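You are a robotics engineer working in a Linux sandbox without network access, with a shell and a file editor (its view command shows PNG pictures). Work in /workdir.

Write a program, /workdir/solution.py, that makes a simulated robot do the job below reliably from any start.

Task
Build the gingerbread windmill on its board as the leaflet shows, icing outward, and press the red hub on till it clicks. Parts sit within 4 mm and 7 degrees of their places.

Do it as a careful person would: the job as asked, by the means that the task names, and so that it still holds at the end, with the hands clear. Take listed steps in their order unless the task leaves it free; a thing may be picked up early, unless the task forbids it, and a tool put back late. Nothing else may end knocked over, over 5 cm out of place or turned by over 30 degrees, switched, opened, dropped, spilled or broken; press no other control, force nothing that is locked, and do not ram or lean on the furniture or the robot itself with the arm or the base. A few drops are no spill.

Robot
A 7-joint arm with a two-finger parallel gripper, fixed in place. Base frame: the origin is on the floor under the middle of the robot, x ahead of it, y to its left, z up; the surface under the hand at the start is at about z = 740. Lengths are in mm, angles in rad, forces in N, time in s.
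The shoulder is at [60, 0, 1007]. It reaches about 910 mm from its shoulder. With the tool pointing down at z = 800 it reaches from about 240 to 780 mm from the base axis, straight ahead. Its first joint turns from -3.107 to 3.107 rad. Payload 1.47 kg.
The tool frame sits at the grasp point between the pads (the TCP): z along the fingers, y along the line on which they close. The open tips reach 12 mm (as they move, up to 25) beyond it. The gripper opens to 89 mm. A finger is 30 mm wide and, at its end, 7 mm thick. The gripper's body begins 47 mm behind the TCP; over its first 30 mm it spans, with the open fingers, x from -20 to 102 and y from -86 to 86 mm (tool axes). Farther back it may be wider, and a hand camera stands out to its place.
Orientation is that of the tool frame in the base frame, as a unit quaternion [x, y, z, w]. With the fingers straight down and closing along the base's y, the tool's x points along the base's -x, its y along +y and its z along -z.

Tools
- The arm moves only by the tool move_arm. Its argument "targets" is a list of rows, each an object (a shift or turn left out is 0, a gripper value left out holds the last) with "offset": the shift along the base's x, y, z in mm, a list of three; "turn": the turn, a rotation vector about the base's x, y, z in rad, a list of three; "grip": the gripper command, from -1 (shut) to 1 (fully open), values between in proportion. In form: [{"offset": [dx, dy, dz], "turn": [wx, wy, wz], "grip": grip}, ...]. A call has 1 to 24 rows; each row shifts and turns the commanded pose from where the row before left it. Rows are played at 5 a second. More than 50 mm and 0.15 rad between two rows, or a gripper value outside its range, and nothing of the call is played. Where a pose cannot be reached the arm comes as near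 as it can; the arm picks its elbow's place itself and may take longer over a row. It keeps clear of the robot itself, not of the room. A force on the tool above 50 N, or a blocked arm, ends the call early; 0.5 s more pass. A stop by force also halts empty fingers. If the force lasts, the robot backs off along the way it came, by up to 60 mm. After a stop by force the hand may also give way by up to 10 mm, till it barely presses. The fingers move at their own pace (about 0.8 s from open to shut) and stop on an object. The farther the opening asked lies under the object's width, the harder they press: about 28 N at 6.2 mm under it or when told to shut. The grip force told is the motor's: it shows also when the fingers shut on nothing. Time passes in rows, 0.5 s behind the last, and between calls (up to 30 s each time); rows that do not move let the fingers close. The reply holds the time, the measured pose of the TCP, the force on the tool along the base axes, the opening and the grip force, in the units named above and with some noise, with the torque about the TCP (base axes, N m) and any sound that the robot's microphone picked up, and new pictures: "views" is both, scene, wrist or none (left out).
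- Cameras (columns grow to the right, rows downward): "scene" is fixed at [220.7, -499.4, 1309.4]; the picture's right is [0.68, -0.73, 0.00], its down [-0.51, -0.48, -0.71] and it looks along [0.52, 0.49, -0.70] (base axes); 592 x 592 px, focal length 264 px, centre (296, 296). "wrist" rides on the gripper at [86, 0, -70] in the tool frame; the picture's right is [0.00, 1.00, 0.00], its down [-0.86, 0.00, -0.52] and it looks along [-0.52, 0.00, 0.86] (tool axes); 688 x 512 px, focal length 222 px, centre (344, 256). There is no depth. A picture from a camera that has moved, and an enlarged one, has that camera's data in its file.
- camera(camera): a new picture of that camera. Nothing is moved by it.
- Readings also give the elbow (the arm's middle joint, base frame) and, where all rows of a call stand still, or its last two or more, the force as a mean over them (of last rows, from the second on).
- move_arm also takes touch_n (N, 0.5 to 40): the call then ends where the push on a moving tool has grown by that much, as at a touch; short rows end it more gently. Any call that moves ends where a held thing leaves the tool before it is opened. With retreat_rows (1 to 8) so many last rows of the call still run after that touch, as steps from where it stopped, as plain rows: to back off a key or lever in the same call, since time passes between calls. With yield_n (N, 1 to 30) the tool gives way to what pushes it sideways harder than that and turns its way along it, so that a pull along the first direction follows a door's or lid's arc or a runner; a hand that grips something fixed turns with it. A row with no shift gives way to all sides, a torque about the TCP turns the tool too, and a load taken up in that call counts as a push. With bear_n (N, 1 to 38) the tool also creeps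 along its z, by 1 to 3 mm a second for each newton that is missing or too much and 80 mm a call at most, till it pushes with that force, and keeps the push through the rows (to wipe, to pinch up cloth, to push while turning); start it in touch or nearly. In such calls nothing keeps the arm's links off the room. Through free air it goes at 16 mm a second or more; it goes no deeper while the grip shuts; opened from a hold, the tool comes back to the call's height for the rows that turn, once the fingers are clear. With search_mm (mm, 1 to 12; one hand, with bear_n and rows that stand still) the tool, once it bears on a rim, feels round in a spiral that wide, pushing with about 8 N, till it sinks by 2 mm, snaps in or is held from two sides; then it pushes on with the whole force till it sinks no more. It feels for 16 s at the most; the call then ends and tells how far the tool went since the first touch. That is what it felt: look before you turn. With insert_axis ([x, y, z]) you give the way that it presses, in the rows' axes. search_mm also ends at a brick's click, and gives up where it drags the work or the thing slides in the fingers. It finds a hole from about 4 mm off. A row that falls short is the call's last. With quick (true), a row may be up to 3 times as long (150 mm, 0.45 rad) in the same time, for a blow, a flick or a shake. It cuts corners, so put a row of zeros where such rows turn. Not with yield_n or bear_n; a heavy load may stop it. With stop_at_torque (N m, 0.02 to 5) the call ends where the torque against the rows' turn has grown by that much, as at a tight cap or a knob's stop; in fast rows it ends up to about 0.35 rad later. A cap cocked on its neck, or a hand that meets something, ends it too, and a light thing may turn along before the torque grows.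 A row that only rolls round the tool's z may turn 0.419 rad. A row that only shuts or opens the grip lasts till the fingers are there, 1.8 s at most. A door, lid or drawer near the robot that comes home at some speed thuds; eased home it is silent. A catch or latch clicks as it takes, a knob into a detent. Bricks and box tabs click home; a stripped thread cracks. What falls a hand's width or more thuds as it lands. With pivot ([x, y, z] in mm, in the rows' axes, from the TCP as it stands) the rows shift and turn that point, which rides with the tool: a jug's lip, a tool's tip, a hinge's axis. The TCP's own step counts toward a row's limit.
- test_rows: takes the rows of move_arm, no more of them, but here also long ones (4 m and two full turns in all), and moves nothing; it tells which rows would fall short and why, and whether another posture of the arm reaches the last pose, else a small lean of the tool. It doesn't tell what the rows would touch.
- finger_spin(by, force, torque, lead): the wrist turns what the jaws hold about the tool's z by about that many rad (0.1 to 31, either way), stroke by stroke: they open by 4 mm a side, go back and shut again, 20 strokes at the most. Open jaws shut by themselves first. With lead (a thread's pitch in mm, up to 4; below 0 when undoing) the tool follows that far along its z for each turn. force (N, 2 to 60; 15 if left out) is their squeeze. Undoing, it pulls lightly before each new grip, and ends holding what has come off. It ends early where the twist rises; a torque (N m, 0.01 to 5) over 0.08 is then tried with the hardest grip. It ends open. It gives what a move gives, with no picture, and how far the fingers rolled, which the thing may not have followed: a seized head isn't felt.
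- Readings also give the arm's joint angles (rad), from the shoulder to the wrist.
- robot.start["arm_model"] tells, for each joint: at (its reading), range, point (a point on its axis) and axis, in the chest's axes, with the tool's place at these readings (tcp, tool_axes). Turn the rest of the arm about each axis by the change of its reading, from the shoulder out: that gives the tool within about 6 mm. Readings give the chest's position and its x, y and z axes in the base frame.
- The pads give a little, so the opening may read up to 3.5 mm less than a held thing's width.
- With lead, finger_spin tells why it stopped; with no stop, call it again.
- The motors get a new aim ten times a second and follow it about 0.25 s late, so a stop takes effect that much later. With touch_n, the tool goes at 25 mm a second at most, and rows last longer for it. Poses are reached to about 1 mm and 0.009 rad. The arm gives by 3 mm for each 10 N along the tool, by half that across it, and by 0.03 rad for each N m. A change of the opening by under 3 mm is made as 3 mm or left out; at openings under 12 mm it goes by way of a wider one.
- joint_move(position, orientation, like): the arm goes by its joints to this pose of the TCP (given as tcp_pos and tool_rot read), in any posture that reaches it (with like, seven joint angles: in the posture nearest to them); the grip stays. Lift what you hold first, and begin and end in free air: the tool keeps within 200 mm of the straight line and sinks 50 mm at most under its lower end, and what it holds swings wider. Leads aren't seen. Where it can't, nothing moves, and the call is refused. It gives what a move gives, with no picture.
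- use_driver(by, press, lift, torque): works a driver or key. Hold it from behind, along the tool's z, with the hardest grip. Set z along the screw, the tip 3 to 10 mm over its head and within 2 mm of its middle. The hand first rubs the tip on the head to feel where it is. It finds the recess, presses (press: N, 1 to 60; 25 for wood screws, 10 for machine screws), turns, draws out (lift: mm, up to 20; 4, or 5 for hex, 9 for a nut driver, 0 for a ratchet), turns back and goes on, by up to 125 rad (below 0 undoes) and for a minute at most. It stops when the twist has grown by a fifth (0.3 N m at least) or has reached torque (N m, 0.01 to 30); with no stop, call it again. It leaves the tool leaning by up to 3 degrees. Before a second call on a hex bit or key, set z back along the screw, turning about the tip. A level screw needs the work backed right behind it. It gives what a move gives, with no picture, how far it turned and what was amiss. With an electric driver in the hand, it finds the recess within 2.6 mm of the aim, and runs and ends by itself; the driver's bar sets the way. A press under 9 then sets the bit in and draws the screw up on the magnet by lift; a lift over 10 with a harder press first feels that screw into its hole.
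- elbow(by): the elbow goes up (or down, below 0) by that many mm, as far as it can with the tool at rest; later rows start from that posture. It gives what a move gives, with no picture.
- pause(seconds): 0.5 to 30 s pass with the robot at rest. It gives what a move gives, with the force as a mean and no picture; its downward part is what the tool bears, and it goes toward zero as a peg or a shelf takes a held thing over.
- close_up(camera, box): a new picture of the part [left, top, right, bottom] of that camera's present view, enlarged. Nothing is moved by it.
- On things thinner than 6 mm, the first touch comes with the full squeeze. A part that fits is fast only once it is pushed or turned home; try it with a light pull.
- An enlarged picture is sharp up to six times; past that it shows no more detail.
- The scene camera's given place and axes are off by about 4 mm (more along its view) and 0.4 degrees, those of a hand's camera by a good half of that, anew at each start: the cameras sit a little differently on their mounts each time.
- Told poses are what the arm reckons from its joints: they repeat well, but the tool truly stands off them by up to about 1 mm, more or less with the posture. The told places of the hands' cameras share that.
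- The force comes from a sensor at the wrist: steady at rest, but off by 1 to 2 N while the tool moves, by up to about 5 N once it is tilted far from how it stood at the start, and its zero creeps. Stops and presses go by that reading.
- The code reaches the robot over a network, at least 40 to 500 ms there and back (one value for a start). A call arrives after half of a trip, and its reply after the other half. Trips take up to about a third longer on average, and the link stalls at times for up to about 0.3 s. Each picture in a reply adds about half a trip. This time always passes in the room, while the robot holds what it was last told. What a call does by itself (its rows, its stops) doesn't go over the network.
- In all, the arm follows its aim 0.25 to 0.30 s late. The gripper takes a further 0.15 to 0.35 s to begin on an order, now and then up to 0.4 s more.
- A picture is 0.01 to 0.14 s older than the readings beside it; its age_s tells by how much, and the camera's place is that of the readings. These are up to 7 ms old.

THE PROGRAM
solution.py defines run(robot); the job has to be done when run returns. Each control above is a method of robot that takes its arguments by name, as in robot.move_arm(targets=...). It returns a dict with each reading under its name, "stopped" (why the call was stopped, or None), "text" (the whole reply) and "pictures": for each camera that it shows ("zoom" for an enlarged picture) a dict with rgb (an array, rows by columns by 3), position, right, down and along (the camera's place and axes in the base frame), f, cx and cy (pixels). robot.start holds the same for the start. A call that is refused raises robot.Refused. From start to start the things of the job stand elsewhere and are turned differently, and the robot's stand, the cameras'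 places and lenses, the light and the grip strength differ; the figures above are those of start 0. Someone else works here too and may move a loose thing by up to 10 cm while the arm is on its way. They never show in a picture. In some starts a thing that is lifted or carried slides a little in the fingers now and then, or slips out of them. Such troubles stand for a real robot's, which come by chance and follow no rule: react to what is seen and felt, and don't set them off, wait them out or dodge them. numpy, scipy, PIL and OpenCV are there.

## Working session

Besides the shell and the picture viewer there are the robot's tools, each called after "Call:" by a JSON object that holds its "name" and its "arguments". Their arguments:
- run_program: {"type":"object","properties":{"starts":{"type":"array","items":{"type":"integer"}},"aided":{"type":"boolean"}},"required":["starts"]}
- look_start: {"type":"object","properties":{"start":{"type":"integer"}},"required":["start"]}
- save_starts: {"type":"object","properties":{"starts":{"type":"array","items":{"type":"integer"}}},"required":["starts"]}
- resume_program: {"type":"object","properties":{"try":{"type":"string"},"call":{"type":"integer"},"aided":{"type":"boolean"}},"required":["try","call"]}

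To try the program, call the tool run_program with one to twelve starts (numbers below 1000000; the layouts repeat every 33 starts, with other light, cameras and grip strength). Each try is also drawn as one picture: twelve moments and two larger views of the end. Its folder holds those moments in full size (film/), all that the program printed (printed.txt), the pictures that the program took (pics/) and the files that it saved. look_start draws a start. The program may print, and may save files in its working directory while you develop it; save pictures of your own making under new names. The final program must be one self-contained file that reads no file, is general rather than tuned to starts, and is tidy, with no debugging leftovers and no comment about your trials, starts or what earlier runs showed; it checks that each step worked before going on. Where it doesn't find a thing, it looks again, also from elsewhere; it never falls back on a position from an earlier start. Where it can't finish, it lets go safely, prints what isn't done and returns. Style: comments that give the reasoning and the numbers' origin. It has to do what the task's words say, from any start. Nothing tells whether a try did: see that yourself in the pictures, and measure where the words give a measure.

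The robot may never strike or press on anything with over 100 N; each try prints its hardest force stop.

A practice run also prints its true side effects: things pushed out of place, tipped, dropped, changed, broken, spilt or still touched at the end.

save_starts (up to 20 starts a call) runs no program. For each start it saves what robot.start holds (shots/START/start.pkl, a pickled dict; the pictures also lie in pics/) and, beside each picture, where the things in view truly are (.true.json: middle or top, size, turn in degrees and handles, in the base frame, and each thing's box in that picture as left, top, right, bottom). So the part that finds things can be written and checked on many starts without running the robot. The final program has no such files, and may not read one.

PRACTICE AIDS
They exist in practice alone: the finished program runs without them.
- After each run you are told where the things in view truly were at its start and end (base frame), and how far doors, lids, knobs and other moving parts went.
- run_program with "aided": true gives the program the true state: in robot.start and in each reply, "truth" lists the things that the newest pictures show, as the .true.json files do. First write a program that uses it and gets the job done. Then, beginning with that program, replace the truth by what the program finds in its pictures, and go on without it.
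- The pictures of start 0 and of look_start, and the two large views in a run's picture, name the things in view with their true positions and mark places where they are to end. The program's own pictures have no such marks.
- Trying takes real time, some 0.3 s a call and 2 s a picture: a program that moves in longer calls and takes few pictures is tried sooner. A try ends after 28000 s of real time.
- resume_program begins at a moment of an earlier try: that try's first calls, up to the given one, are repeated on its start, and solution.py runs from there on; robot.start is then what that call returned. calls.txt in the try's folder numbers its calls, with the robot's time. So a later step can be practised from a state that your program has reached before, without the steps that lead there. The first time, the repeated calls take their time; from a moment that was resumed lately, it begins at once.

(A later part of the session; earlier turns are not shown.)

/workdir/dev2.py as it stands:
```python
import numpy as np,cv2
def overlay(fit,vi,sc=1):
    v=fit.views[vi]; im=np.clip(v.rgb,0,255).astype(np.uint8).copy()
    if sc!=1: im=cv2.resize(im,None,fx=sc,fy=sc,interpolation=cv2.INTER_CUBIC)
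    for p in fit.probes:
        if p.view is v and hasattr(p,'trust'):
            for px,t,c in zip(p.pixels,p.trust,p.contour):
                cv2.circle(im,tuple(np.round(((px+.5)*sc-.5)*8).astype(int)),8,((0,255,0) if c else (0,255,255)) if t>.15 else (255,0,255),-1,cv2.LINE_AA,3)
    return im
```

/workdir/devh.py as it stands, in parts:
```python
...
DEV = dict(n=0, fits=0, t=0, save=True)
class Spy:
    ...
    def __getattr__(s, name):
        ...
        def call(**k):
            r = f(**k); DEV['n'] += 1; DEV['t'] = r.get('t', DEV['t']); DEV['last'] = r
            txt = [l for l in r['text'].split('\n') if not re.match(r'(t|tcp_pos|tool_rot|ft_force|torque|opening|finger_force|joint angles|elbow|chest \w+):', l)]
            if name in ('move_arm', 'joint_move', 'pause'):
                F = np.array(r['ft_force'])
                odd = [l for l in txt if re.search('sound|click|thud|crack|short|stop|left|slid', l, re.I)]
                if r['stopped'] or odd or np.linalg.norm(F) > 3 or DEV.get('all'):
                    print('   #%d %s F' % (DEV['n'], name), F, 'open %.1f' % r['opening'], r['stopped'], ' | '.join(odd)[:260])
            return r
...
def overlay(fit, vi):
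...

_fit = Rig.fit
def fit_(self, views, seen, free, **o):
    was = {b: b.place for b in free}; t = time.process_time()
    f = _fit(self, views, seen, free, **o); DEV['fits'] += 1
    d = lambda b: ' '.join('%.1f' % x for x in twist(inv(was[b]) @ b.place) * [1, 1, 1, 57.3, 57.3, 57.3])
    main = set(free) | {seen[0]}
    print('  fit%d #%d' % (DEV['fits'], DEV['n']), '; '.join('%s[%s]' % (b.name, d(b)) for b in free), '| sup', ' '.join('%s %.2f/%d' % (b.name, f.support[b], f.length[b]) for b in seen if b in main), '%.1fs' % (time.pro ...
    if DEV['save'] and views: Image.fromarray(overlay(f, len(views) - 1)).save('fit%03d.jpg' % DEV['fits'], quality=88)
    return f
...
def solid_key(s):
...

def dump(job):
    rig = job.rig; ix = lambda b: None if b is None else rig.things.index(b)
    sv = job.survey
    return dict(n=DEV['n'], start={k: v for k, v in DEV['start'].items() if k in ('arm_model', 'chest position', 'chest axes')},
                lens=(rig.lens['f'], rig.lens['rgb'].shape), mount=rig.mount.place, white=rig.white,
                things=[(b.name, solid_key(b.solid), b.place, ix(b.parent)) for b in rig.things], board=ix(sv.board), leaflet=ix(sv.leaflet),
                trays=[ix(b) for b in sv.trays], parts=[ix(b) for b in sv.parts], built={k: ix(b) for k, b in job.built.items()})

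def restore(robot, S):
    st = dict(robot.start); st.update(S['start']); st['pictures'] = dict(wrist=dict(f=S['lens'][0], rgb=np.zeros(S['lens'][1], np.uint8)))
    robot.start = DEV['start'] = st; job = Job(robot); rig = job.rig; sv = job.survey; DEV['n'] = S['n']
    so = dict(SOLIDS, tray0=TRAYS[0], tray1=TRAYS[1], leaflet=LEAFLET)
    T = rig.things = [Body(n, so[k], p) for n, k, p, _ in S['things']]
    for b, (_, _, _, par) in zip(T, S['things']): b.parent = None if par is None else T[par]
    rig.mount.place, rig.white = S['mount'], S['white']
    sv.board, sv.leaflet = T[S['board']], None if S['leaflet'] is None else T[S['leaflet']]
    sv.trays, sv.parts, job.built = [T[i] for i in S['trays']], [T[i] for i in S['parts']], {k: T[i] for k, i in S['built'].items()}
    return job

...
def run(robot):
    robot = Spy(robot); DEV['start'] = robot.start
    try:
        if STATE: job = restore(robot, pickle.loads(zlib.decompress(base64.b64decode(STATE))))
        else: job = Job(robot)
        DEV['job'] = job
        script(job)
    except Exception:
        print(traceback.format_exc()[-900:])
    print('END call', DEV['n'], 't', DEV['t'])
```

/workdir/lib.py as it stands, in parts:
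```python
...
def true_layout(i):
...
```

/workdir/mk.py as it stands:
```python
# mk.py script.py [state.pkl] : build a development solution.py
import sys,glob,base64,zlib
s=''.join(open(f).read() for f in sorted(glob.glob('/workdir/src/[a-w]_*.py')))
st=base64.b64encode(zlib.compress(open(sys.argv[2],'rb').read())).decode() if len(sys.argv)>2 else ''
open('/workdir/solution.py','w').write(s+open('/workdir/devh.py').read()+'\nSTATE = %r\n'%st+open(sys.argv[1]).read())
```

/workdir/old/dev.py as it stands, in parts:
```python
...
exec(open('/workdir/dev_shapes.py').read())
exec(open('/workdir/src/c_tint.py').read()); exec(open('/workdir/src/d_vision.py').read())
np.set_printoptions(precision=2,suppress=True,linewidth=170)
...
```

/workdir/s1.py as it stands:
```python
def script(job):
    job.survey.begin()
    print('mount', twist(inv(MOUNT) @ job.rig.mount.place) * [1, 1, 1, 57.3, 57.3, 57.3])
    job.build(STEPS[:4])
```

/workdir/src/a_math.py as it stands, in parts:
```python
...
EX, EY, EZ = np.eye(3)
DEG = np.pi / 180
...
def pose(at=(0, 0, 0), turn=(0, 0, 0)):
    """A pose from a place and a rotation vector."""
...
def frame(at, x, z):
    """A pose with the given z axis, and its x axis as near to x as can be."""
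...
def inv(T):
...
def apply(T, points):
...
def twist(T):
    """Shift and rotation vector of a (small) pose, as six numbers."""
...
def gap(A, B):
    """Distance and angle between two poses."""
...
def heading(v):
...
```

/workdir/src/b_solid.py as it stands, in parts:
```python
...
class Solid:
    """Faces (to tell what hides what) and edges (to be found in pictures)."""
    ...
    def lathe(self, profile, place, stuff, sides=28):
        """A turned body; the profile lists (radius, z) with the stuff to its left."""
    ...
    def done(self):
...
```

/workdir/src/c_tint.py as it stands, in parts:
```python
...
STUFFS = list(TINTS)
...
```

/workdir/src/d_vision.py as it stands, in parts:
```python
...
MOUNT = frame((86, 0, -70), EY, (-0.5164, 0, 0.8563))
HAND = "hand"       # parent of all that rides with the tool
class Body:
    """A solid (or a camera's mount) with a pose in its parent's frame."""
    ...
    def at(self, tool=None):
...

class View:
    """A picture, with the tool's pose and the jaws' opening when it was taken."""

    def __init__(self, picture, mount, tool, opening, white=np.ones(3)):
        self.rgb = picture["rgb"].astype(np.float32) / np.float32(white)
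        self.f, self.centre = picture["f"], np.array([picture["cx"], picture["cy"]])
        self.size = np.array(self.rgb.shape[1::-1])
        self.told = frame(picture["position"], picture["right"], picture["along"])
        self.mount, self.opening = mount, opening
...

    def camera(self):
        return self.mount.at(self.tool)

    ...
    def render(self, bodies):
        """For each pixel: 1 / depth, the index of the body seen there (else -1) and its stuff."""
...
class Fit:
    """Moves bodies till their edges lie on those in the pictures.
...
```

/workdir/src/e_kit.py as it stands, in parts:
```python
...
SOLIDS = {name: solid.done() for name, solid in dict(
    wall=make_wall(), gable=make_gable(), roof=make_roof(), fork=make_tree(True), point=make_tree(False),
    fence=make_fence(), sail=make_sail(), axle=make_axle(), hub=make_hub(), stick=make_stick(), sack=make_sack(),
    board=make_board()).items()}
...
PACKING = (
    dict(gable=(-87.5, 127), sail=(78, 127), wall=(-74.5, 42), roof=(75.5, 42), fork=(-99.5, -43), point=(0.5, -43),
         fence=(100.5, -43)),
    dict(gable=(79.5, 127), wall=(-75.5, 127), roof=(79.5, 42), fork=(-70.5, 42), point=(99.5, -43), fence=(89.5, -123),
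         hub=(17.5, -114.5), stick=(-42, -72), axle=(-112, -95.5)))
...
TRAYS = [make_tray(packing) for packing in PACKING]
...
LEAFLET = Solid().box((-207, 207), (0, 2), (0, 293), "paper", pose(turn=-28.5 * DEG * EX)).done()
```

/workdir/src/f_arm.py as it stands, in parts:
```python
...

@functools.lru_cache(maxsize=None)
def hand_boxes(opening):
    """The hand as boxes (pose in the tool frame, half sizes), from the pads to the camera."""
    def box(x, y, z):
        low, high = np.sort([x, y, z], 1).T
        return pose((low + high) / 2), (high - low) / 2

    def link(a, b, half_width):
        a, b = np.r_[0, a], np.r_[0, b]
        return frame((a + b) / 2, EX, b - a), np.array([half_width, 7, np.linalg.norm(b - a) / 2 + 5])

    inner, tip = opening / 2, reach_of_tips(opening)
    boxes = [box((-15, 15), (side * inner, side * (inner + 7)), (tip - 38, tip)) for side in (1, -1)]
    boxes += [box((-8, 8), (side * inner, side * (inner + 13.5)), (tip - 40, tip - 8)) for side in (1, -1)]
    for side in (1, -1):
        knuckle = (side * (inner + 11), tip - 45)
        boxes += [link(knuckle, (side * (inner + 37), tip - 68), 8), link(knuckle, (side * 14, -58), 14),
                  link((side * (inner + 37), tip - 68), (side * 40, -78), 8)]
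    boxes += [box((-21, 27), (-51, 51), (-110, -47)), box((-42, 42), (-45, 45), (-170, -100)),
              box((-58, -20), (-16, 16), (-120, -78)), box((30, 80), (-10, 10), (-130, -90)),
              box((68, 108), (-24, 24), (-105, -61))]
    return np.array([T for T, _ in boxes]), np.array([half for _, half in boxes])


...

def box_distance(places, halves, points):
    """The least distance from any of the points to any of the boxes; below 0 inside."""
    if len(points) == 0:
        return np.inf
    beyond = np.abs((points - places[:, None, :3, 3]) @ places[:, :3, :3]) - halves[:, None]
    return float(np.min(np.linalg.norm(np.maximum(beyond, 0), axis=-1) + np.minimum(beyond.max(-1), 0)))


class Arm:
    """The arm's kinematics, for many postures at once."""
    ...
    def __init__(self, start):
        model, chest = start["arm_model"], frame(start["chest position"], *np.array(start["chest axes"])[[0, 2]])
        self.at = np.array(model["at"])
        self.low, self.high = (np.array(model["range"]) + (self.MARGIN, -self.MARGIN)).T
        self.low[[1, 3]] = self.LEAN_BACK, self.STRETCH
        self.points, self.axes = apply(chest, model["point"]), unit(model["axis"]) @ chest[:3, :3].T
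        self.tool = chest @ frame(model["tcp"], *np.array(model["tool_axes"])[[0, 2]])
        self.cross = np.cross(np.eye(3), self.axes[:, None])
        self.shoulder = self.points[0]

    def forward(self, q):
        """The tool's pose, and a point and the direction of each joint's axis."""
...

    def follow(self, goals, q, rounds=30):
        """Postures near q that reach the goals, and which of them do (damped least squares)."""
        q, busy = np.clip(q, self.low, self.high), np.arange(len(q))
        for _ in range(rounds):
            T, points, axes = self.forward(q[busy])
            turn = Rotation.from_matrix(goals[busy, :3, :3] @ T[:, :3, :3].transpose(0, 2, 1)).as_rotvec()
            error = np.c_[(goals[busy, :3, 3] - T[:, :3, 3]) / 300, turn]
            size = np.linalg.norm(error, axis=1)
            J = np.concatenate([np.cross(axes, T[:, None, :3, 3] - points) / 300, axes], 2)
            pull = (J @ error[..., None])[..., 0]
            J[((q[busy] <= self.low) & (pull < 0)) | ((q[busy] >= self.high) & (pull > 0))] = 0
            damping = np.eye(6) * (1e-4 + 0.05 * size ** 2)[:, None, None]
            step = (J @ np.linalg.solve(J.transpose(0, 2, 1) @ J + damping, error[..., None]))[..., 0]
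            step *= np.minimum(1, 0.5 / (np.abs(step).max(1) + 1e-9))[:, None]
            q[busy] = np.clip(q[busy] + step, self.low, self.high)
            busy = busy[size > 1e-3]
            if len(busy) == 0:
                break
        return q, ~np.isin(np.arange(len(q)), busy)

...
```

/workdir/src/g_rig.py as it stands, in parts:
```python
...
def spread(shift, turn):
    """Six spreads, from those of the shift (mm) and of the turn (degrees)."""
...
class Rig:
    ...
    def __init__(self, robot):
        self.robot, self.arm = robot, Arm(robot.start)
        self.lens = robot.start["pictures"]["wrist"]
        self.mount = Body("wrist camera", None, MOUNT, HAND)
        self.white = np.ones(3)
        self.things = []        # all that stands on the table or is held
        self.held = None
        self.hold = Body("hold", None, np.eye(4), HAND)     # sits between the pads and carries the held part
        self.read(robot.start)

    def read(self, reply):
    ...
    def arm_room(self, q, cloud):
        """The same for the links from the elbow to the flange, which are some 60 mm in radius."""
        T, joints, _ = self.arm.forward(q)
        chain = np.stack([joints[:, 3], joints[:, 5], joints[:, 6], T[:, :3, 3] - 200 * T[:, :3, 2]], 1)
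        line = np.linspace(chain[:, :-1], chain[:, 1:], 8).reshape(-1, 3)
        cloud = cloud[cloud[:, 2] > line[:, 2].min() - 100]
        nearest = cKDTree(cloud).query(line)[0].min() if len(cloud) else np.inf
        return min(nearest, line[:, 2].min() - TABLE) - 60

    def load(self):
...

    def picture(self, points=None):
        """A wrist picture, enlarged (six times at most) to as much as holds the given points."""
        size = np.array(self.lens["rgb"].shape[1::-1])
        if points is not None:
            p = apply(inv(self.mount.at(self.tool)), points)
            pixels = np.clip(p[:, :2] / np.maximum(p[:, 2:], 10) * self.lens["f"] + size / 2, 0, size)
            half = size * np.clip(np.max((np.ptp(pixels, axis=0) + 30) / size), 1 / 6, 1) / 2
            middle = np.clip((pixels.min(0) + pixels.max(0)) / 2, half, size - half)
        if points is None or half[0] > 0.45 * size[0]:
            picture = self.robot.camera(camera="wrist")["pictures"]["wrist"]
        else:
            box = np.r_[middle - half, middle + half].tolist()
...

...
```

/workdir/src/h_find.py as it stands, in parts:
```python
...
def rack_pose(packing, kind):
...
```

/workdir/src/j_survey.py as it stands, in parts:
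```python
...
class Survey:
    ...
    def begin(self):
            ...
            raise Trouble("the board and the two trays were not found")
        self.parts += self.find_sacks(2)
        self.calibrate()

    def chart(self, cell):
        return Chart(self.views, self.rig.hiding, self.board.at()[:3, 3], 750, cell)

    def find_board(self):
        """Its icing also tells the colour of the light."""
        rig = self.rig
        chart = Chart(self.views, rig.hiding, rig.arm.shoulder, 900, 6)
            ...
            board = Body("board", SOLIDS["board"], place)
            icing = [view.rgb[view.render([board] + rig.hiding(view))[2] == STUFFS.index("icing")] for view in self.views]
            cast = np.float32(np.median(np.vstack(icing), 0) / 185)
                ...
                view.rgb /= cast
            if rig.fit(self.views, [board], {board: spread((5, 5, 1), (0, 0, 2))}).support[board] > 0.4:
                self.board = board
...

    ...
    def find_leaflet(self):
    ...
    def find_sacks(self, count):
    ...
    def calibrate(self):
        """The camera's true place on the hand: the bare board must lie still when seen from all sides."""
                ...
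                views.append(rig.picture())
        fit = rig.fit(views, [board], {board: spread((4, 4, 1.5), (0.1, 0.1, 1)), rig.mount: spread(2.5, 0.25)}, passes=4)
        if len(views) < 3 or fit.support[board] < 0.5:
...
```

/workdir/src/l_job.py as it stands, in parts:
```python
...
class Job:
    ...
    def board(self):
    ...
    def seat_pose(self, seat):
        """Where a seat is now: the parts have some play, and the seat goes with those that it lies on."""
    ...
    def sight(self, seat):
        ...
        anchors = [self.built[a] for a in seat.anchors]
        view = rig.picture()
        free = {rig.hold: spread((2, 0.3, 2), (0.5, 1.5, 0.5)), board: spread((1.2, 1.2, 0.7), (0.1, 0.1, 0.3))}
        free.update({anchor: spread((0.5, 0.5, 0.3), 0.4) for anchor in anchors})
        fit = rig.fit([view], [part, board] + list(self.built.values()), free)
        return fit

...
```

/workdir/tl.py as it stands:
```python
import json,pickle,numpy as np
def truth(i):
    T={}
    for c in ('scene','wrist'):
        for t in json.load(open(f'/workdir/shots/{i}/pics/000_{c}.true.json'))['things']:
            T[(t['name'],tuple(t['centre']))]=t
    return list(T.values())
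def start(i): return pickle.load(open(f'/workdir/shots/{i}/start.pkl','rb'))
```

View /workdir/v/a.png

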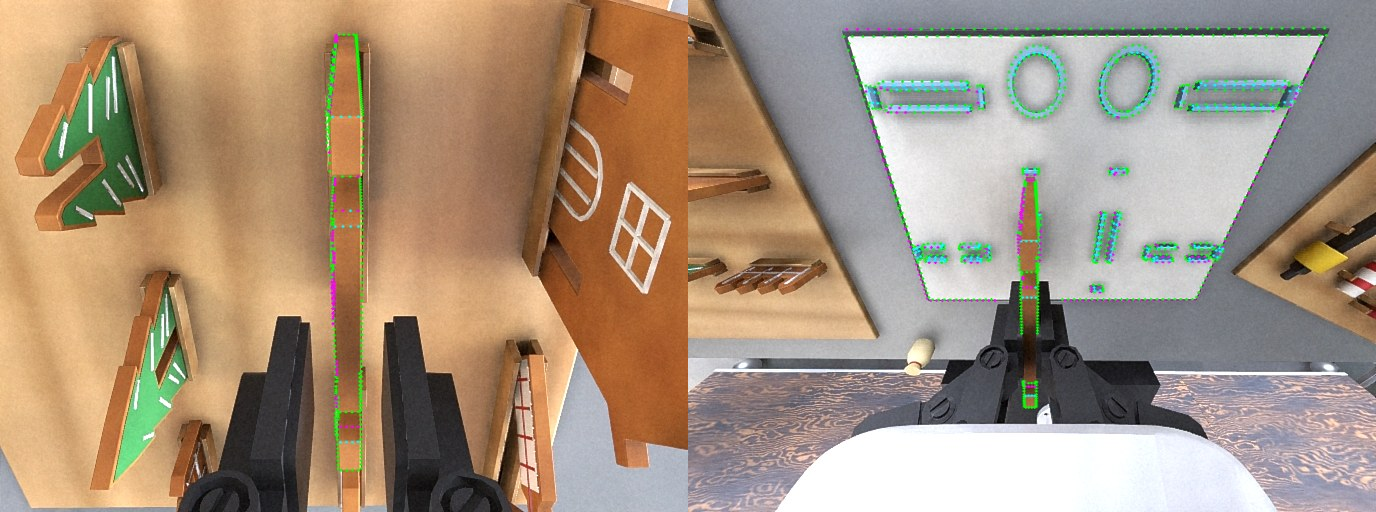

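```bash
cd /workdir && python3 - <<'EOF'
s=open('src/d_vision.py').read()
i=s.index('class View:'); j=s.index('    def camera(self):')
s=s[:i]+'''class Camera(Body):
    """A camera's place, its lens and the colour that white has in its pictures."""

    def __init__(self, name, picture):
        told = frame(picture["position"], picture["right"], picture["along"])
        super().__init__(name, None, *((MOUNT, HAND) if name == "wrist" else (told, None)))
        self.f, self.size, self.white = picture["f"], np.array(picture["rgb"].shape[1::-1]), np.ones(3)


class View:
    """A picture, with the tool's pose and what there was of the robot to hide things when it was taken."""

    def __init__(self, picture, mount, tool, robot):
        self.rgb = picture["rgb"].astype(np.float32) / np.float32(mount.white)
        self.f, self.centre = picture["f"], np.array([picture["cx"], picture["cy"]])
        self.size = np.array(self.rgb.shape[1::-1])
        self.mount, self.tool, self.robot = mount, tool, robot
        if mount.parent is HAND:    # a wrist picture tells the tool's pose to more digits than the readings do
            self.tool = frame(picture["position"], picture["right"], picture["along"]) @ inv(MOUNT)

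'''+s[j:]
open('src/d_vision.py','w').write(s)

s=open('src/f_arm.py').read()
i=s.index('@functools.lru_cache(maxsize=None)\ndef hand_solid'); j=s.index('def box_distance')
s=s[:i]+'''@functools.lru_cache(maxsize=None)
def hand_solid(opening, whole):
    """The hand as it hides things; its own camera has the last four boxes round it or behind it."""
    solid = Solid()
    for T, half in list(zip(*hand_boxes(opening)))[:None if whole else -4]:
        solid.box(*np.c_[-half, half], "hand", T)
    return solid.done()


'''+s[j:]
s=s.replace('''    def follow(self''','''    def chain(self, q):
        """The line through the links: shoulder, elbow, two wrist joints and the back of the hand."""
        T, joints, _ = self.forward(q)
        return np.concatenate([joints[:, [1, 3, 5, 6]], T[:, None, :3, 3] - 200 * T[:, None, :3, 2]], 1)

    def solid(self, q):
        solid, line = Solid(), self.chain(q[None])[0]
        for a, b in zip(line, line[1:]):
            length = np.linalg.norm(b - a)
            solid.lathe([(0, -35), (55, -35), (55, length + 35), (0, length + 35)], frame(a, (1, 2, 3), b - a), "hand", 8)
        return solid.done()

    def follow(self''')
s=s.replace("(side * (inner + 37), tip - 68)","(side * (inner + 40), tip - 68)")
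open('src/f_arm.py','w').write(s)

s=open('src/g_rig.py').read()
s=s.replace('''        self.lens = robot.start["pictures"]["wrist"]
        self.mount = Body("wrist camera", None, MOUNT, HAND)
        self.white = np.ones(3)
''','''        self.wrist, self.scene = (Camera(name, robot.start["pictures"][name]) for name in ("wrist", "scene"))
''')
s=s.replace('''        T, joints, _ = self.arm.forward(q)
        chain = np.stack([joints[:, 3], joints[:, 5], joints[:, 6], T[:, :3, 3] - 200 * T[:, :3, 2]], 1)
''','''        chain = self.arm.chain(q)[:, 1:]
''')
i=s.index('    def picture(self')
s=s[:i]+'''    def picture(self, points=None, camera=None):
        """A picture, enlarged (six times at most) to as much as holds the given points."""
        camera = camera or self.wrist
        size = camera.size
        if points is not None:
            p = apply(inv(camera.at(self.tool)), points)
            pixels = np.clip(p[:, :2] / np.maximum(p[:, 2:], 10) * camera.f + size / 2, 0, size)
            half = size * np.clip(np.max((np.ptp(pixels, axis=0) + 20) / size), 1 / 6, 1) / 2
            middle = np.clip((pixels.min(0) + pixels.max(0)) / 2, half, size - half)
        if points is None or half[0] > 0.45 * size[0]:
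            picture = self.robot.camera(camera=camera.name)["pictures"][camera.name]
        else:
            box = np.r_[middle - half, middle + half].tolist()
            picture = self.robot.close_up(camera=camera.name, box=box)["pictures"]["zoom"]
        robot = [Body("hand", hand_solid(round(self.opening), camera is self.scene), np.eye(4), HAND)]
        if camera is self.scene:
            robot.append(Body("arm", self.arm.solid(self.q), np.eye(4)))
        return View(picture, camera, self.tool, robot)

    def hiding(self, view):
        return self.things + view.robot

    def fit(self, views, seen, free, **options):
        return Fit(views, seen, free, self.hiding, **options)
'''
open('src/g_rig.py','w').write(s)

s=open('src/j_survey.py').read()
i=s.index('            icing = [view.rgb'); j=s.index('            if rig.fit(self.views, [board]')
s=s[:i]+'            self.balance(self.views, board)\n'+s[j:]
s=s.replace('''    def find_board(self):
        """Its icing also tells the colour of the light."""
''','''    def balance(self, views, board):
        """The board's icing tells the colour of the light; the tints are given for icing at a grey of 185."""
        icing = np.vstack([view.rgb[view.render([board] + view.robot)[2] == STUFFS.index("icing")] for view in views])
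        if len(icing) > 500:
            cast = np.float32(np.median(icing, 0) / 185)
            views[0].mount.white = views[0].mount.white * cast
            for view in views:
                view.rgb /= cast

    def find_board(self):
''')
s=s.replace("rig.mount","rig.wrist")
s=s.replace('''        self.parts += self.find_sacks(2)
''','''        self.parts += self.find_sacks(2)
        side = rig.picture(apply(self.board.at(), self.board.solid.corners), rig.scene)
        self.balance([side], self.board)
''').replace('''        self.calibrate()
''','''        self.calibrate()
        rig.fit([side], [self.board], {rig.scene: spread((4, 4, 6), 0.4)})
''')
open('src/j_survey.py','w').write(s)

s=open('src/l_job.py').read()
s=s.replace('''        view = rig.picture()
        free = {''','''        both = np.vstack([apply(at, part.solid.corners) for at in (part.at(rig.tool), self.seat_pose(seat))])
        views = [rig.picture(), rig.picture(both), rig.picture(np.vstack([both, apply(board.at(), board.solid.corners / 2)]), rig.scene)]
        free = {rig.scene: spread(1, 0.1), ''').replace("rig.fit([view], [part, board]","rig.fit(views, [part, board]")
open('src/l_job.py','w').write(s)

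s=open('devh.py').read()
s=s.replace("lens=(rig.lens['f'], rig.lens['rgb'].shape), mount=rig.mount.place, white=rig.white,","cams={c.name: (c.f, c.size, c.place, c.white) for c in (rig.wrist, rig.scene)},")
s=s.replace("st['pictures'] = dict(wrist=dict(f=S['lens'][0], rgb=np.zeros(S['lens'][1], np.uint8)))","st['pictures'] = {n: dict(f=c[0], rgb=np.zeros((c[1][1], c[1][0], 3), np.uint8), position=EX, right=EX, along=EZ) for n, c in S['cams'].items()}")
s=s.replace("    rig.mount.place, rig.white = S['mount'], S['white']\n","    for c in (rig.wrist, rig.scene): c.place, c.white = S['cams'][c.name][2:]\n")
s=s.replace('''    f = _fit(self, views, seen, free, **o); DEV['fits'] += 1
''','''    DEV['fits'] += 1
    if DEV['save']: keep_fit('fit%03d.pkl' % DEV['fits'], self, views, seen, free)
    f = _fit(self, views, seen, free, **o)
''')
s=s.replace("Image.fromarray(overlay(f, len(views) - 1)).save('fit%03d.jpg' % DEV['fits'], quality=88)","Image.fromarray(np.hstack([np.pad(overlay(f, k), ((0, 592 - views[k].size[1]), (0, 0), (0, 0))) for k in range(len(views))[-3:]])).save('fit%03d.jpg' % DEV['fits'], quality=88)")
s=s.replace('''def dump(job):''','''def keep_fit(name, rig, views, seen, free):
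    B = list(dict.fromkeys(rig.things + list(seen) + list(free) + [rig.hold, rig.wrist, rig.scene]))
    ix = lambda b: b if b is None or b is HAND else B.index(b)
    pickle.dump(dict(bodies=[(b.name, solid_key(b.solid), b.place, ix(b.parent)) for b in B], things=[ix(b) for b in rig.things], seen=[ix(b) for b in seen], free={ix(b): s for b, s in free.items()},
                     views=[(cv2.imencode('.jpg', np.clip(v.rgb * .7, 0, 255).astype(np.uint8), [1, 97, cv2.IMWRITE_JPEG_SAMPLING_FACTOR, cv2.IMWRITE_JPEG_SAMPLING_FACTOR_444])[1], v.f, v.centre, ix(v.mount), v.tool, [(b.solid.faces, b.parent) for b in v.robot]) for v in views]), open(name, 'wb'))

def dump(job):''')
s=s.replace("r['stopped'], ' | '.join(odd)[:260])","' | '.join(odd or [str(r['stopped'])])[:130])")
s=s.replace("print(traceback.format_exc()[-900:])","print('\\n'.join(l for l in traceback.format_exc().split('\\n') if '~~' not in l and '^^' not in l)[-500:])")
open('devh.py','w').write(s)
EOF
cat > rf.py <<'EOF'
# replay of saved fits
from lib import *
from dev2 import overlay
SO=dict(SOLIDS,tray0=TRAYS[0],tray1=TRAYS[1],leaflet=LEAFLET)
class R:
    def __init__(s,f):
        D=pickle.load(open(f,'rb')); B=s.B=[Body(n,SO.get(k),p) for n,k,p,_ in D['bodies']]
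        for b,(_,_,_,par) in zip(B,D['bodies']): b.parent=None if par is None else HAND if isinstance(par,str) else B[par]
        s.things=[B[i] for i in D['things']]; s.seen=[B[i] for i in D['seen']]; s.free={B[i]:v for i,v in D['free'].items()}; s.was={b:b.place for b in B}; s.views=[]
        for im,f,c,m,tool,rob in D['views']:
            v=View.__new__(View); v.rgb=cv2.imdecode(im,1).astype(np.float32)/.7; v.f,v.centre,v.mount,v.tool=f,c,B[m],tool; v.size=np.array(v.rgb.shape[1::-1]); v.robot=[]
            for faces,par in rob:
                so=Solid(); so.faces=faces; P=np.vstack([x[0][0] for x in faces]); so.edges=[(p,p,EX,EX,'hand',False) for p in P]; v.robot.append(Body('r',so.done(),np.eye(4),HAND if par else None))
            s.views.append(v)
        s.by={b.name:b for b in B}
    def reset(s):
        for b,p in s.was.items(): b.place=p
    def fit(s,vi=None,seen=None,free=None,reset=True,**o):
        if reset: s.reset()
        free=free or s.free; s.f=Fit(s.views if vi is None else [s.views[i] for i in vi],seen or s.seen,free,lambda v:s.things+v.robot,**o)
        return '; '.join('%s%s'%(b.name,twist(inv(s.was[b])@b.place)*[1,1,1,57.3,57.3,57.3]) for b in free)+' sup '+' '.join('%.2f'%x for x in s.f.support.values())
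EOF
sed -i 's/job.rig.mount.place/job.rig.wrist.place/' s1.py; python3 mk.py s1.py
```

```text
(no output)
```

Call:
{"name": "run_program", "arguments": {"starts": [0]}}

```text
start 0: the program ran to its end; ended at 245 s after 139 calls; force stops 0; side effects: gm axle is still touched; picture: runs/014_start0/film.png
truly, at the start (base frame, mm): iced windmill board middle [455.0, 43.0, 750.0], turned 91.0 degrees; gingerbread wall middle [473.0, 494.0, 798.0], turned -90.0 degrees; gingerbread gable middle [557.0, 508.0, 823.0], turned -90.0 degrees; gingerbread roof middle [473.0, 344.0, 785.0], turned -90.0 degrees; forked gingerbread tree middle [387.0, 519.0, 784.0], turned -90.0 degrees; pointed gingerbread tree middle [388.0, 419.0, 794.0], turned -90.0 degrees; gingerbread fence middle [388.0, 319.0, 769.0], turned -90.0 degrees; marzipan sack middle [680.0, 412.0, 759.0], turned -41.0 degrees; gingerbread wall middle [610.0, -320.0, 798.0], turned -114.0 degrees; gingerbread gable middle [546.0, -461.0, 823.0], turned -114.0 degrees; gingerbread roof middle [469.0, -426.0, 785.0], turned -114.0 degrees; forked gingerbread tree middle [530.0, -290.0, 784.0], turned -114.0 degrees; pointed gingerbread tree middle [383.0, -410.0, 794.0], turned -114.0 degrees; gingerbread fence middle [314.0, -367.0, 769.0], turned -114.0 degrees; marzipan sack middle [255.0, 220.0, 759.0], turned -117.0 degrees; gingerbread sail cross middle [558.0, 342.0, 822.0], turned -90.0 degrees
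truly, at the end (base frame, mm): iced windmill board middle [455.0, 43.0, 750.0], turned 91.0 degrees; gingerbread gable middle [462.0, 45.0, 829.0], turned 91.0 degrees; gingerbread roof middle [473.0, 344.0, 785.0], turned -90.0 degrees; marzipan sack middle [680.0, 412.0, 759.0], turned -41.0 degrees; gingerbread wall middle [427.0, 10.0, 804.0], turned 1.0 degrees; gingerbread gable middle [391.0, 43.0, 829.0], turned -89.0 degrees; gingerbread roof middle [467.0, -426.0, 785.0], turned -114.0 degrees; forked gingerbread tree middle [529.0, -289.0, 784.0], turned -114.0 degrees; pointed gingerbread tree middle [382.0, -409.0, 794.0], turned -114.0 degrees; gingerbread fence middle [313.0, -367.0, 769.0], turned -114.0 degrees; marzipan sack middle [255.0, 220.0, 759.0], turned -117.0 degrees; gingerbread sail cross middle [558.0, 341.0, 822.0], turned -90.0 degrees; liquorice axle middle [438.0, -204.0, 797.0], turned -114.0 degrees; striped ridge stick middle [412.0, -269.0, 760.0], turned -114.0 degrees; red hub sweet middle [342.0, -303.0, 764.0], turned -114.0 degrees; biscuit drying board middle [461.0, -337.0, 752.0], turned -114.0 degrees
row's line, as far alo
  fit14 #70 wall[-0.9 -0.6 -1.0 -0.2 0.1 0.1] | sup wall 0.77/623 0.1s
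== gable at call 71 t 129
 take gable g 0.11 at [  7.13   0.   142.53] depth 32 cost 0.01 tilt 15 q [0.69 0.77 0.06 1.21 0.18 1.   2.22]
  fit15 #76 gable[-1.7 1.3 -0.6 0.5 -0.0 -0.9] | sup gable 0.91/299 0.1s
 put front gable cost 0.01 tilt 15 q [ 0.28 -0.07 -0.03  2.33 -0.32  0.97 -1.13]
  fit16 #87 scene[0.7 1.1 -0.3 0.1 -0.0 -0.0]; hold[-0.4 -0.6 -0.7 -0.7 -1.0 0.5]; board[-0.7 0.0 -0.1 -0.2 -0.1 0.0]; wall[1.2 0.9 1.1 0.1 -0.0 -0.0]; wall[-1.1 0.2 0.8 -0.0 0.3 -0.1] | sup gable 0.74/1389 board 0.79/7296 wall 0.92/2324 wall 0.94/1972 1.1s
   #96 move_arm F [-1.3  0.2  0.4] open 5.9 stopped in row 5: the force on the tool changed by as much as was asked; the commanded pose now lies on the row's line, as far alo
  fit17 #99 gable[-1.4 0.8 -0.2 0.2 0.7 -0.2] | sup gable 0.91/390 0.1s
== back gable at call 100 t 178
 take gable g 0.06 at [  0.   0. 143.] depth 32 cost 0.00 tilt 0 q [-0.76  0.79 -0.    1.11  0.    1.24  1.23]
  fit18 #105 gable[-1.1 -0.7 -0.5 -0.0 0.0 -0.1] | sup gable 0.85/296 0.1s
 put back gable cost 0.12 tilt 0 q [ 0.13 -0.37 -0.    2.62 -0.01  0.89  1.69]
  fit19 #116 scene[-0.2 0.5 0.2 0.0 -0.0 0.1]; hold[0.6 -0.2 -0.1 -0.4 -0.0 0.2]; board[0.5 0.6 0.1 0.0 -0.0 -0.0]; wall[0.4 0.5 -0.0 0.3 -0.1 0.3]; wall[-0.4 -1.5 0.1 -0.1 0.2 0.3] | sup gable 0.78/1843 board 0.77/7790 wall 0.87/629 wall 0.82/2531 1.2s
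   #125 move_arm F [-0.5 -0.1 -0.1] open 6.3 stopped in row 3: the force on the tool changed by as much as was asked; the commanded pose now lies on the row's line, as far alo
  fit20 #128 gable[-0.3 0.3 0.0 -0.4 0.1 0.1] | sup gable 0.85/425 0.1s
== axle at call 129 t 225
 take axle g 0.62 at [ -0.   -21.05  18.84] depth 19 cost 0.00 tilt 1 q [-0.5   0.11 -0.    2.53 -0.    0.52 -0.07]
  fit21 #134 axle[0.8 -2.8 -1.2 -0.1 -0.0 -0.1] | sup axle 0.92/277 0.1s
 put axle cost 2.13 tilt 10 q [ 0.66 -0.15 -0.55  2.47 -0.18  0.64 -2.9 ]
File "solution.py", line 1668, in script
    job.build(STEPS[:4])
  File "solution.py", line 1561, in build
    self.put(seat, way.grasp, way.drop)
  File "solution.py", line 1639, in g
    return f(self, *a, **k)
  File "solution.py", line 1535, in put
    rig.travel(shifted(stance.berth.pose, stance.berth.out) @ inv(part.at(np.eye(4))), stance.q)
  File "solution.py", line 923, in travel
    raise Trouble("there is no free way for the arm")
<run_path>.Trouble: there is no free way for the arm

END call 139 t 245.2
```

```bash
cd /workdir && head -30 runs/014_start0/printed.txt | cut -c1-300 | tail -24
```

```text
  fit7 #20 tray[1.4 1.7 1.4 0.0 -0.0 -0.2] | sup tray 0.63/5068 2.1s
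  fit8 #20 scene[1.2 -0.9 -8.1 0.2 0.3 -0.1] | sup board 0.79/3697 0.2s
mount [ 1.25 -1.54 -3.52 -0.03 -0.08  0.19]
== wall at call 21 t 51
 take wall g 0.00 at [ 0.  0. 93.] depth 32 cost 0.00 tilt 0 q [ 0.87  0.72 -0.    1.38  0.    1.05 -0.7 ]
  fit9 #26 wall[-0.6 0.0 -0.4 0.1 -0.1 0.2] | sup wall 0.86/404 0.1s
 put right wall cost 0.00 tilt 0 q [ 0.21 -0.12 -0.    2.56 -0.    0.71  0.19]
  fit10 #37 scene[-0.5 -0.7 -0.1 -0.0 0.0 -0.1]; hold[1.0 -0.1 0.3 0.2 0.2 0.2]; board[-0.2 0.3 -0.0 0.0 0.1 0.0] | sup wall 0.86/1035 board 0.81/7564 0.7s
   #42 move_arm F [-0.3  0.2  0.1] open 6.7 stopped in row 5: the force on the tool changed by as much as was asked; the commanded pose now lies on the row's line, as far alo
  fit11 #45 wall[0.6 0.8 -1.0 0.0 -0.3 0.1] | sup wall 0.72/430 0.1s
== left wall at call 46 t 90
 take wall g 0.00 at [ 0.  0. 93.] depth 32 cost 0.00 tilt 0 q [-0.53  0.69 -0.    1.42  0.    1.03  1.47]
  fit12 #51 wall[0.9 -2.0 -0.6 -1.7 -0.7 -0.9] | sup wall 0.65/622 0.1s
 put left wall cost 0.01 tilt 0 q [ 0.02 -0.14 -0.    2.58 -0.    0.71  0.01]
  fit13 #62 scene[-1.4 -0.9 1.0 -0.0 0.1 -0.1]; hold[-0.0 -0.1 0.8 -0.0 -0.6 0.1]; board[0.5 -0.3 -0.1 0.2 0.2 -0.0] | sup wall 0.86/1676 board 0.82/6415 0.8s
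   #67 move_arm F [-1.  -0.2 -0.2] open 6.3 stopped in row 5: the force on the tool changed by as much as was asked; the commanded pose now lies on the row's line, as far alo
  fit14 #70 wall[-0.9 -0.6 -1.0 -0.2 0.1 0.1] | sup wall 0.77/623 0.1s
== gable at call 71 t 129
 take gable g 0.11 at [  7.13   0.   142.53] depth 32 cost 0.01 tilt 15 q [0.69 0.77 0.06 1.21 0.18 1.   2.22]
  fit15 #76 gable[-1.7 1.3 -0.6 0.5 -0.0 -0.9] | sup gable 0.91/299 0.1s
 put front gable cost 0.01 tilt 15 q [ 0.28 -0.07 -0.03  2.33 -0.32  0.97 -1.13]
  fit16 #87 scene[0.7 1.1 -0.3 0.1 -0.0 -0.0]; hold[-0.4 -0.6 -0.7 -0.7 -1.0 0.5]; board[-0.7 0.0 -0.1 -0.2 -0.1 0.0]; wall[1.2 0.9 1.1 0.1 -0.0 -0.0]; wall[-1.1 0.2 0.8 -0.0 0.3 -0.1] | sup gable 0.74/1389 board 0.79/7296 wall 0.92/2324 wall 0.94/1972 1.1s
   #96 move_arm F [-1.3  0.2  0.4] open 5.9 stopped in row 5: the force on the tool changed by as much as was asked; the commanded pose now lies on the row's line, as far alo
  fit17 #99 gable[-1.4 0.8 -0.2 0.2 0.7 -0.2] | sup gable 0.91/390 0.1s
```

View /workdir/runs/014_start0/fit016.jpg

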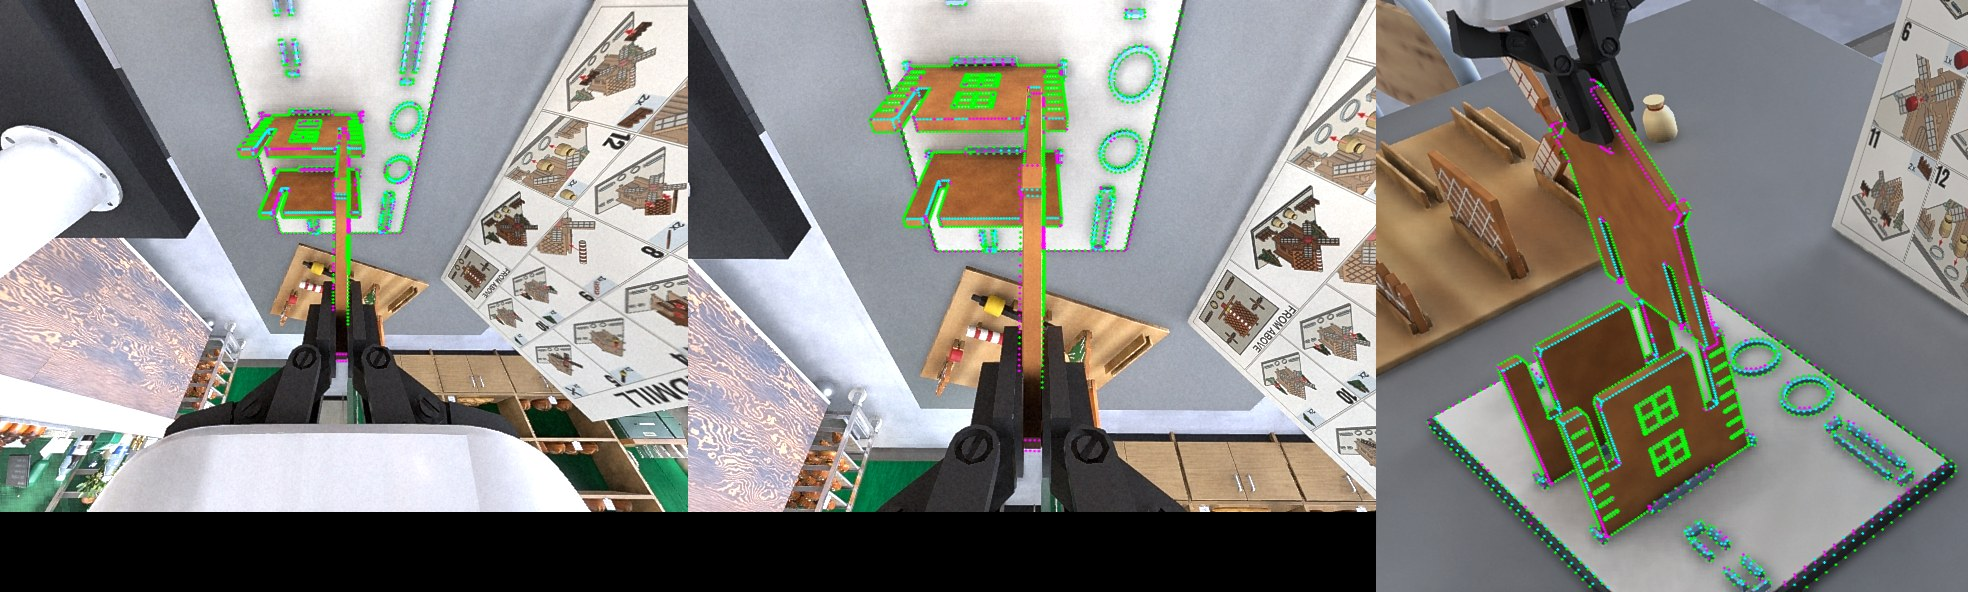

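```bash
cd /workdir && cat > fake.py <<'EOF'
# kinematic stand-in for offline checks of planning and travel
from lib import *
import sys,traceback
class Refused(Exception): pass
class Fake:
    Refused=Refused
    def __init__(s,i):
        s.start=start(i); s.arm=Arm(s.start); s.arm.low[:]=np.array(s.start['arm_model']['range'])[:,0]; s.arm.high[:]=np.array(s.start['arm_model']['range'])[:,1]; s.arm.low[3]=.42
        s.q=np.array(s.start['joint angles']); s.T=s.arm.forward(s.q[None])[0][0]; s.open=89; s.width=0; s.n=0; s.job=None
    def reply(s):
        s.n+=1
        return dict(tcp_pos=s.T[:3,3].tolist(),tool_rot=Rotation.from_matrix(s.T[:3,:3]).as_quat().tolist(),opening=s.open,ft_force=[0,0,0],torque=[0,0,0],stopped=None,text='',**{'joint angles':s.q.tolist()})
    def move_arm(s,targets,**o):
        for r in targets:
            T=s.T.copy(); T[:3,3]+=r.get('offset',0); T[:3,:3]=pose(turn=r.get('turn',(0,0,0)))[:3,:3]@T[:3,:3]
            q,ok=s.arm.follow(T[None],s.q[None].copy())
            if not ok[0]: print('    FALLS SHORT',q[0])
            s.q,s.T=q[0],T
            if 'grip' in r: s.open=max((r['grip']+1)*44.5,s.width-1)
        return s.reply()
    def joint_move(s,position,orientation,like=None):
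        s.T=pose(position,Rotation.from_quat(orientation).as_rotvec()); s.q=np.array(like); return s.reply()
    def pause(s,seconds): return s.reply()
def world(i):
    job=Job(Fake(i)); B,tr,sk=true_layout(i); sv=job.survey; job.rig.robot.job=job
    sv.board=Body('board',SOLIDS['board'],B); sv.trays=[Body('tray',TRAYS[k],tr[k]) for k in (0,1)]
    sv.parts=[Body(n,SOLIDS[n],rack_pose(PACKING[k],n),sv.trays[k]) for k in (0,1) for n in PACKING[k]]
    sv.parts+=[Body('sack',SOLIDS['sack'],pose((*q['centre'][:2],740))) for q in sk]
    job.rig.things=[sv.board]+sv.trays+sv.parts
    L=pickle.load(open('/workdir/leaflets.pkl','rb')) if os.path.exists('/workdir/leaflets.pkl') else {}
    if i%33 in L: sv.leaflet=Body('leaflet',LEAFLET,L[i%33]); job.rig.things.append(sv.leaflet)
    return job
def tilt(T): return np.degrees(np.arccos(np.clip(-T[2,2],-1,1)))
EOF
cat > t5.py <<'EOF'
# leaflet poses for all layouts from the saved start pictures (scene + wrist)
from lib import *
from fake import *
from dev2 import overlay
L={}; ims=[]
for i in range(33):
    job=world(i); rig=job.rig; sv=job.survey; st=start(i); rig.things=[t for t in rig.things if t.name!='leaflet']
    V=[View(st['pictures'][c.name],c,rig.tool,[Body('hand',hand_solid(89,c is rig.scene),np.eye(4),HAND)]+([Body('arm',rig.arm.solid(rig.q),np.eye(4))] if c is rig.scene else [])) for c in (rig.scene,rig.wrist)]
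    for v in V: sv.balance([v],sv.board)
    rig.fit(V[:1],[sv.board]+sv.trays,{rig.scene:spread(5,.4)})
    sv.views=V
    ok=sv.find_leaflet()
    if ok: L[i]=sv.leaflet.place
    p=sv.leaflet.place if ok else np.eye(4); b=sv.board.place; sh=rig.arm.shoulder
    rel=lambda T:'%4.0f@%4.0f yaw %4.0f'%(np.hypot(*(T[:3,3]-sh)[:2]),heading(T[:3,3]-sh)/DEG,((heading(T[:3,0])-heading(T[:3,3]-sh))/DEG+180)%360-180)
    print(i,'board',rel(b),'| leaflet',rel(p) if ok else None,'| scene',rig.scene.place[:3,3].round(), 'd %.0f'%gap(rig.scene.place,b)[0],'f %.0f'%rig.scene.f)
pickle.dump(L,open('leaflets.pkl','wb'))
EOF
python3 t5.py
```

```text
0 board  397@   6 yaw   85 | leaflet  623@  -4 yaw  -87 | scene [ 218. -504. 1313.] d 817 f 264
1 board  478@  53 yaw   -1 | leaflet  734@  54 yaw -102 | scene [ 217.  649. 1472.] d 778 f 218
2 board  614@  42 yaw    3 | leaflet  766@  40 yaw  -85 | scene [ 393. -651. 1454.] d 1278 f 236
3 board  540@  57 yaw  160 | leaflet  752@  59 yaw -101 | scene [ 397.  644. 1308.] d 588 f 198
4 board  502@  31 yaw  -75 | leaflet  737@  30 yaw  -86 | scene [ 222.  494. 1460.] d 792 f 204
5 board  467@  -7 yaw   21 | leaflet None | scene [ 400. -648. 1307.] d 818 f 224
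6 board  392@  -3 yaw  -86 | leaflet  638@  -5 yaw  -82 | scene [ 221.  653. 1310.] d 902 f 263
7 board  457@   6 yaw  -96 | leaflet None | scene [ 219. -644. 1307.] d 932 f 226
8 board  462@  50 yaw  -96 | leaflet  757@  50 yaw  -93 | scene [  61.  504. 1466.] d 785 f 230
9 board  523@  55 yaw    3 | leaflet  759@  47 yaw  -91 | scene [ 399.  646. 1476.] d 755 f 229
10 board  332@   7 yaw -100 | leaflet  607@  -1 yaw  -79 | scene [  48.  645. 1471.] d 1000 f 231
11 board  431@  -7 yaw   20 | leaflet None | scene [  49.  493. 1312.] d 893 f 223
12 board  397@ -15 yaw   -5 | leaflet None | scene [ 220.  654. 1310.] d 964 f 307
13 board  473@  -5 yaw  177 | leaflet None | scene [  51. -649. 1311.] d 951 f 228
14 board  488@  37 yaw  -73 | leaflet  712@  32 yaw  -63 | scene [  53.  650. 1313.] d 775 f 198
15 board  424@   0 yaw    2 | leaflet  692@   6 yaw  -94 | scene [ 217.  651. 1470.] d 1003 f 295
16 board  549@  52 yaw  165 | leaflet None | scene [ 400. -502. 1472.] d 1181 f 272
17 board  328@ -11 yaw  -76 | leaflet None | scene [  54. -497. 1463.] d 894 f 257
18 board  444@  -9 yaw  -76 | leaflet  613@ -23 yaw  -62 | scene [ 220. -648. 1311.] d 849 f 230
19 board  467@ -19 yaw  -73 | leaflet  710@  -0 yaw -144 | scene [ 212. -646. 1468.] d 916 f 294
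20 board  476@  -9 yaw -162 | leaflet  678@ -13 yaw  -75 | scene [  45. -647. 1306.] d 932 f 249
21 board  383@  -2 yaw  -93 | leaflet None | scene [ 227. -648. 1463.] d 977 f 240
22 board  507@ -21 yaw -146 | leaflet None | scene [ 411. -502. 1310.] d 652 f 198
23 board  438@  -2 yaw  -84 | leaflet None | scene [  53. -491. 1464.] d 964 f 282
24 board  446@  -8 yaw  -80 | leaflet  681@  -4 yaw  -88 | scene [ 219.  497. 1308.] d 835 f 279
25 board  680@  43 yaw  -83 | leaflet  789@  45 yaw  -88 | scene [  53.  652. 1466.] d 894 f 232
26 board  495@ -13 yaw  105 | leaflet None | scene [  47. -642. 1307.] d 915 f 254
27 board  522@  33 yaw  -81 | leaflet  749@  30 yaw  -71 | scene [ 404.  653. 1319.] d 683 f 198
28 board  418@ -12 yaw -174 | leaflet None | scene [ 217. -651. 1307.] d 831 f 249
29 board  416@  -5 yaw   16 | leaflet None | scene [  49.  496. 1308.] d 878 f 272
30 board  539@  40 yaw    3 | leaflet None | scene [  48.  640. 1469.] d 883 f 250
31 board  381@   6 yaw   91 | leaflet  643@   7 yaw  -99 | scene [ 220.  501. 1471.] d 880 f 274
32 board  564@  47 yaw    2 | leaflet  717@  40 yaw  -84 | scene [  53.  500. 1308.] d 685 f 266
```

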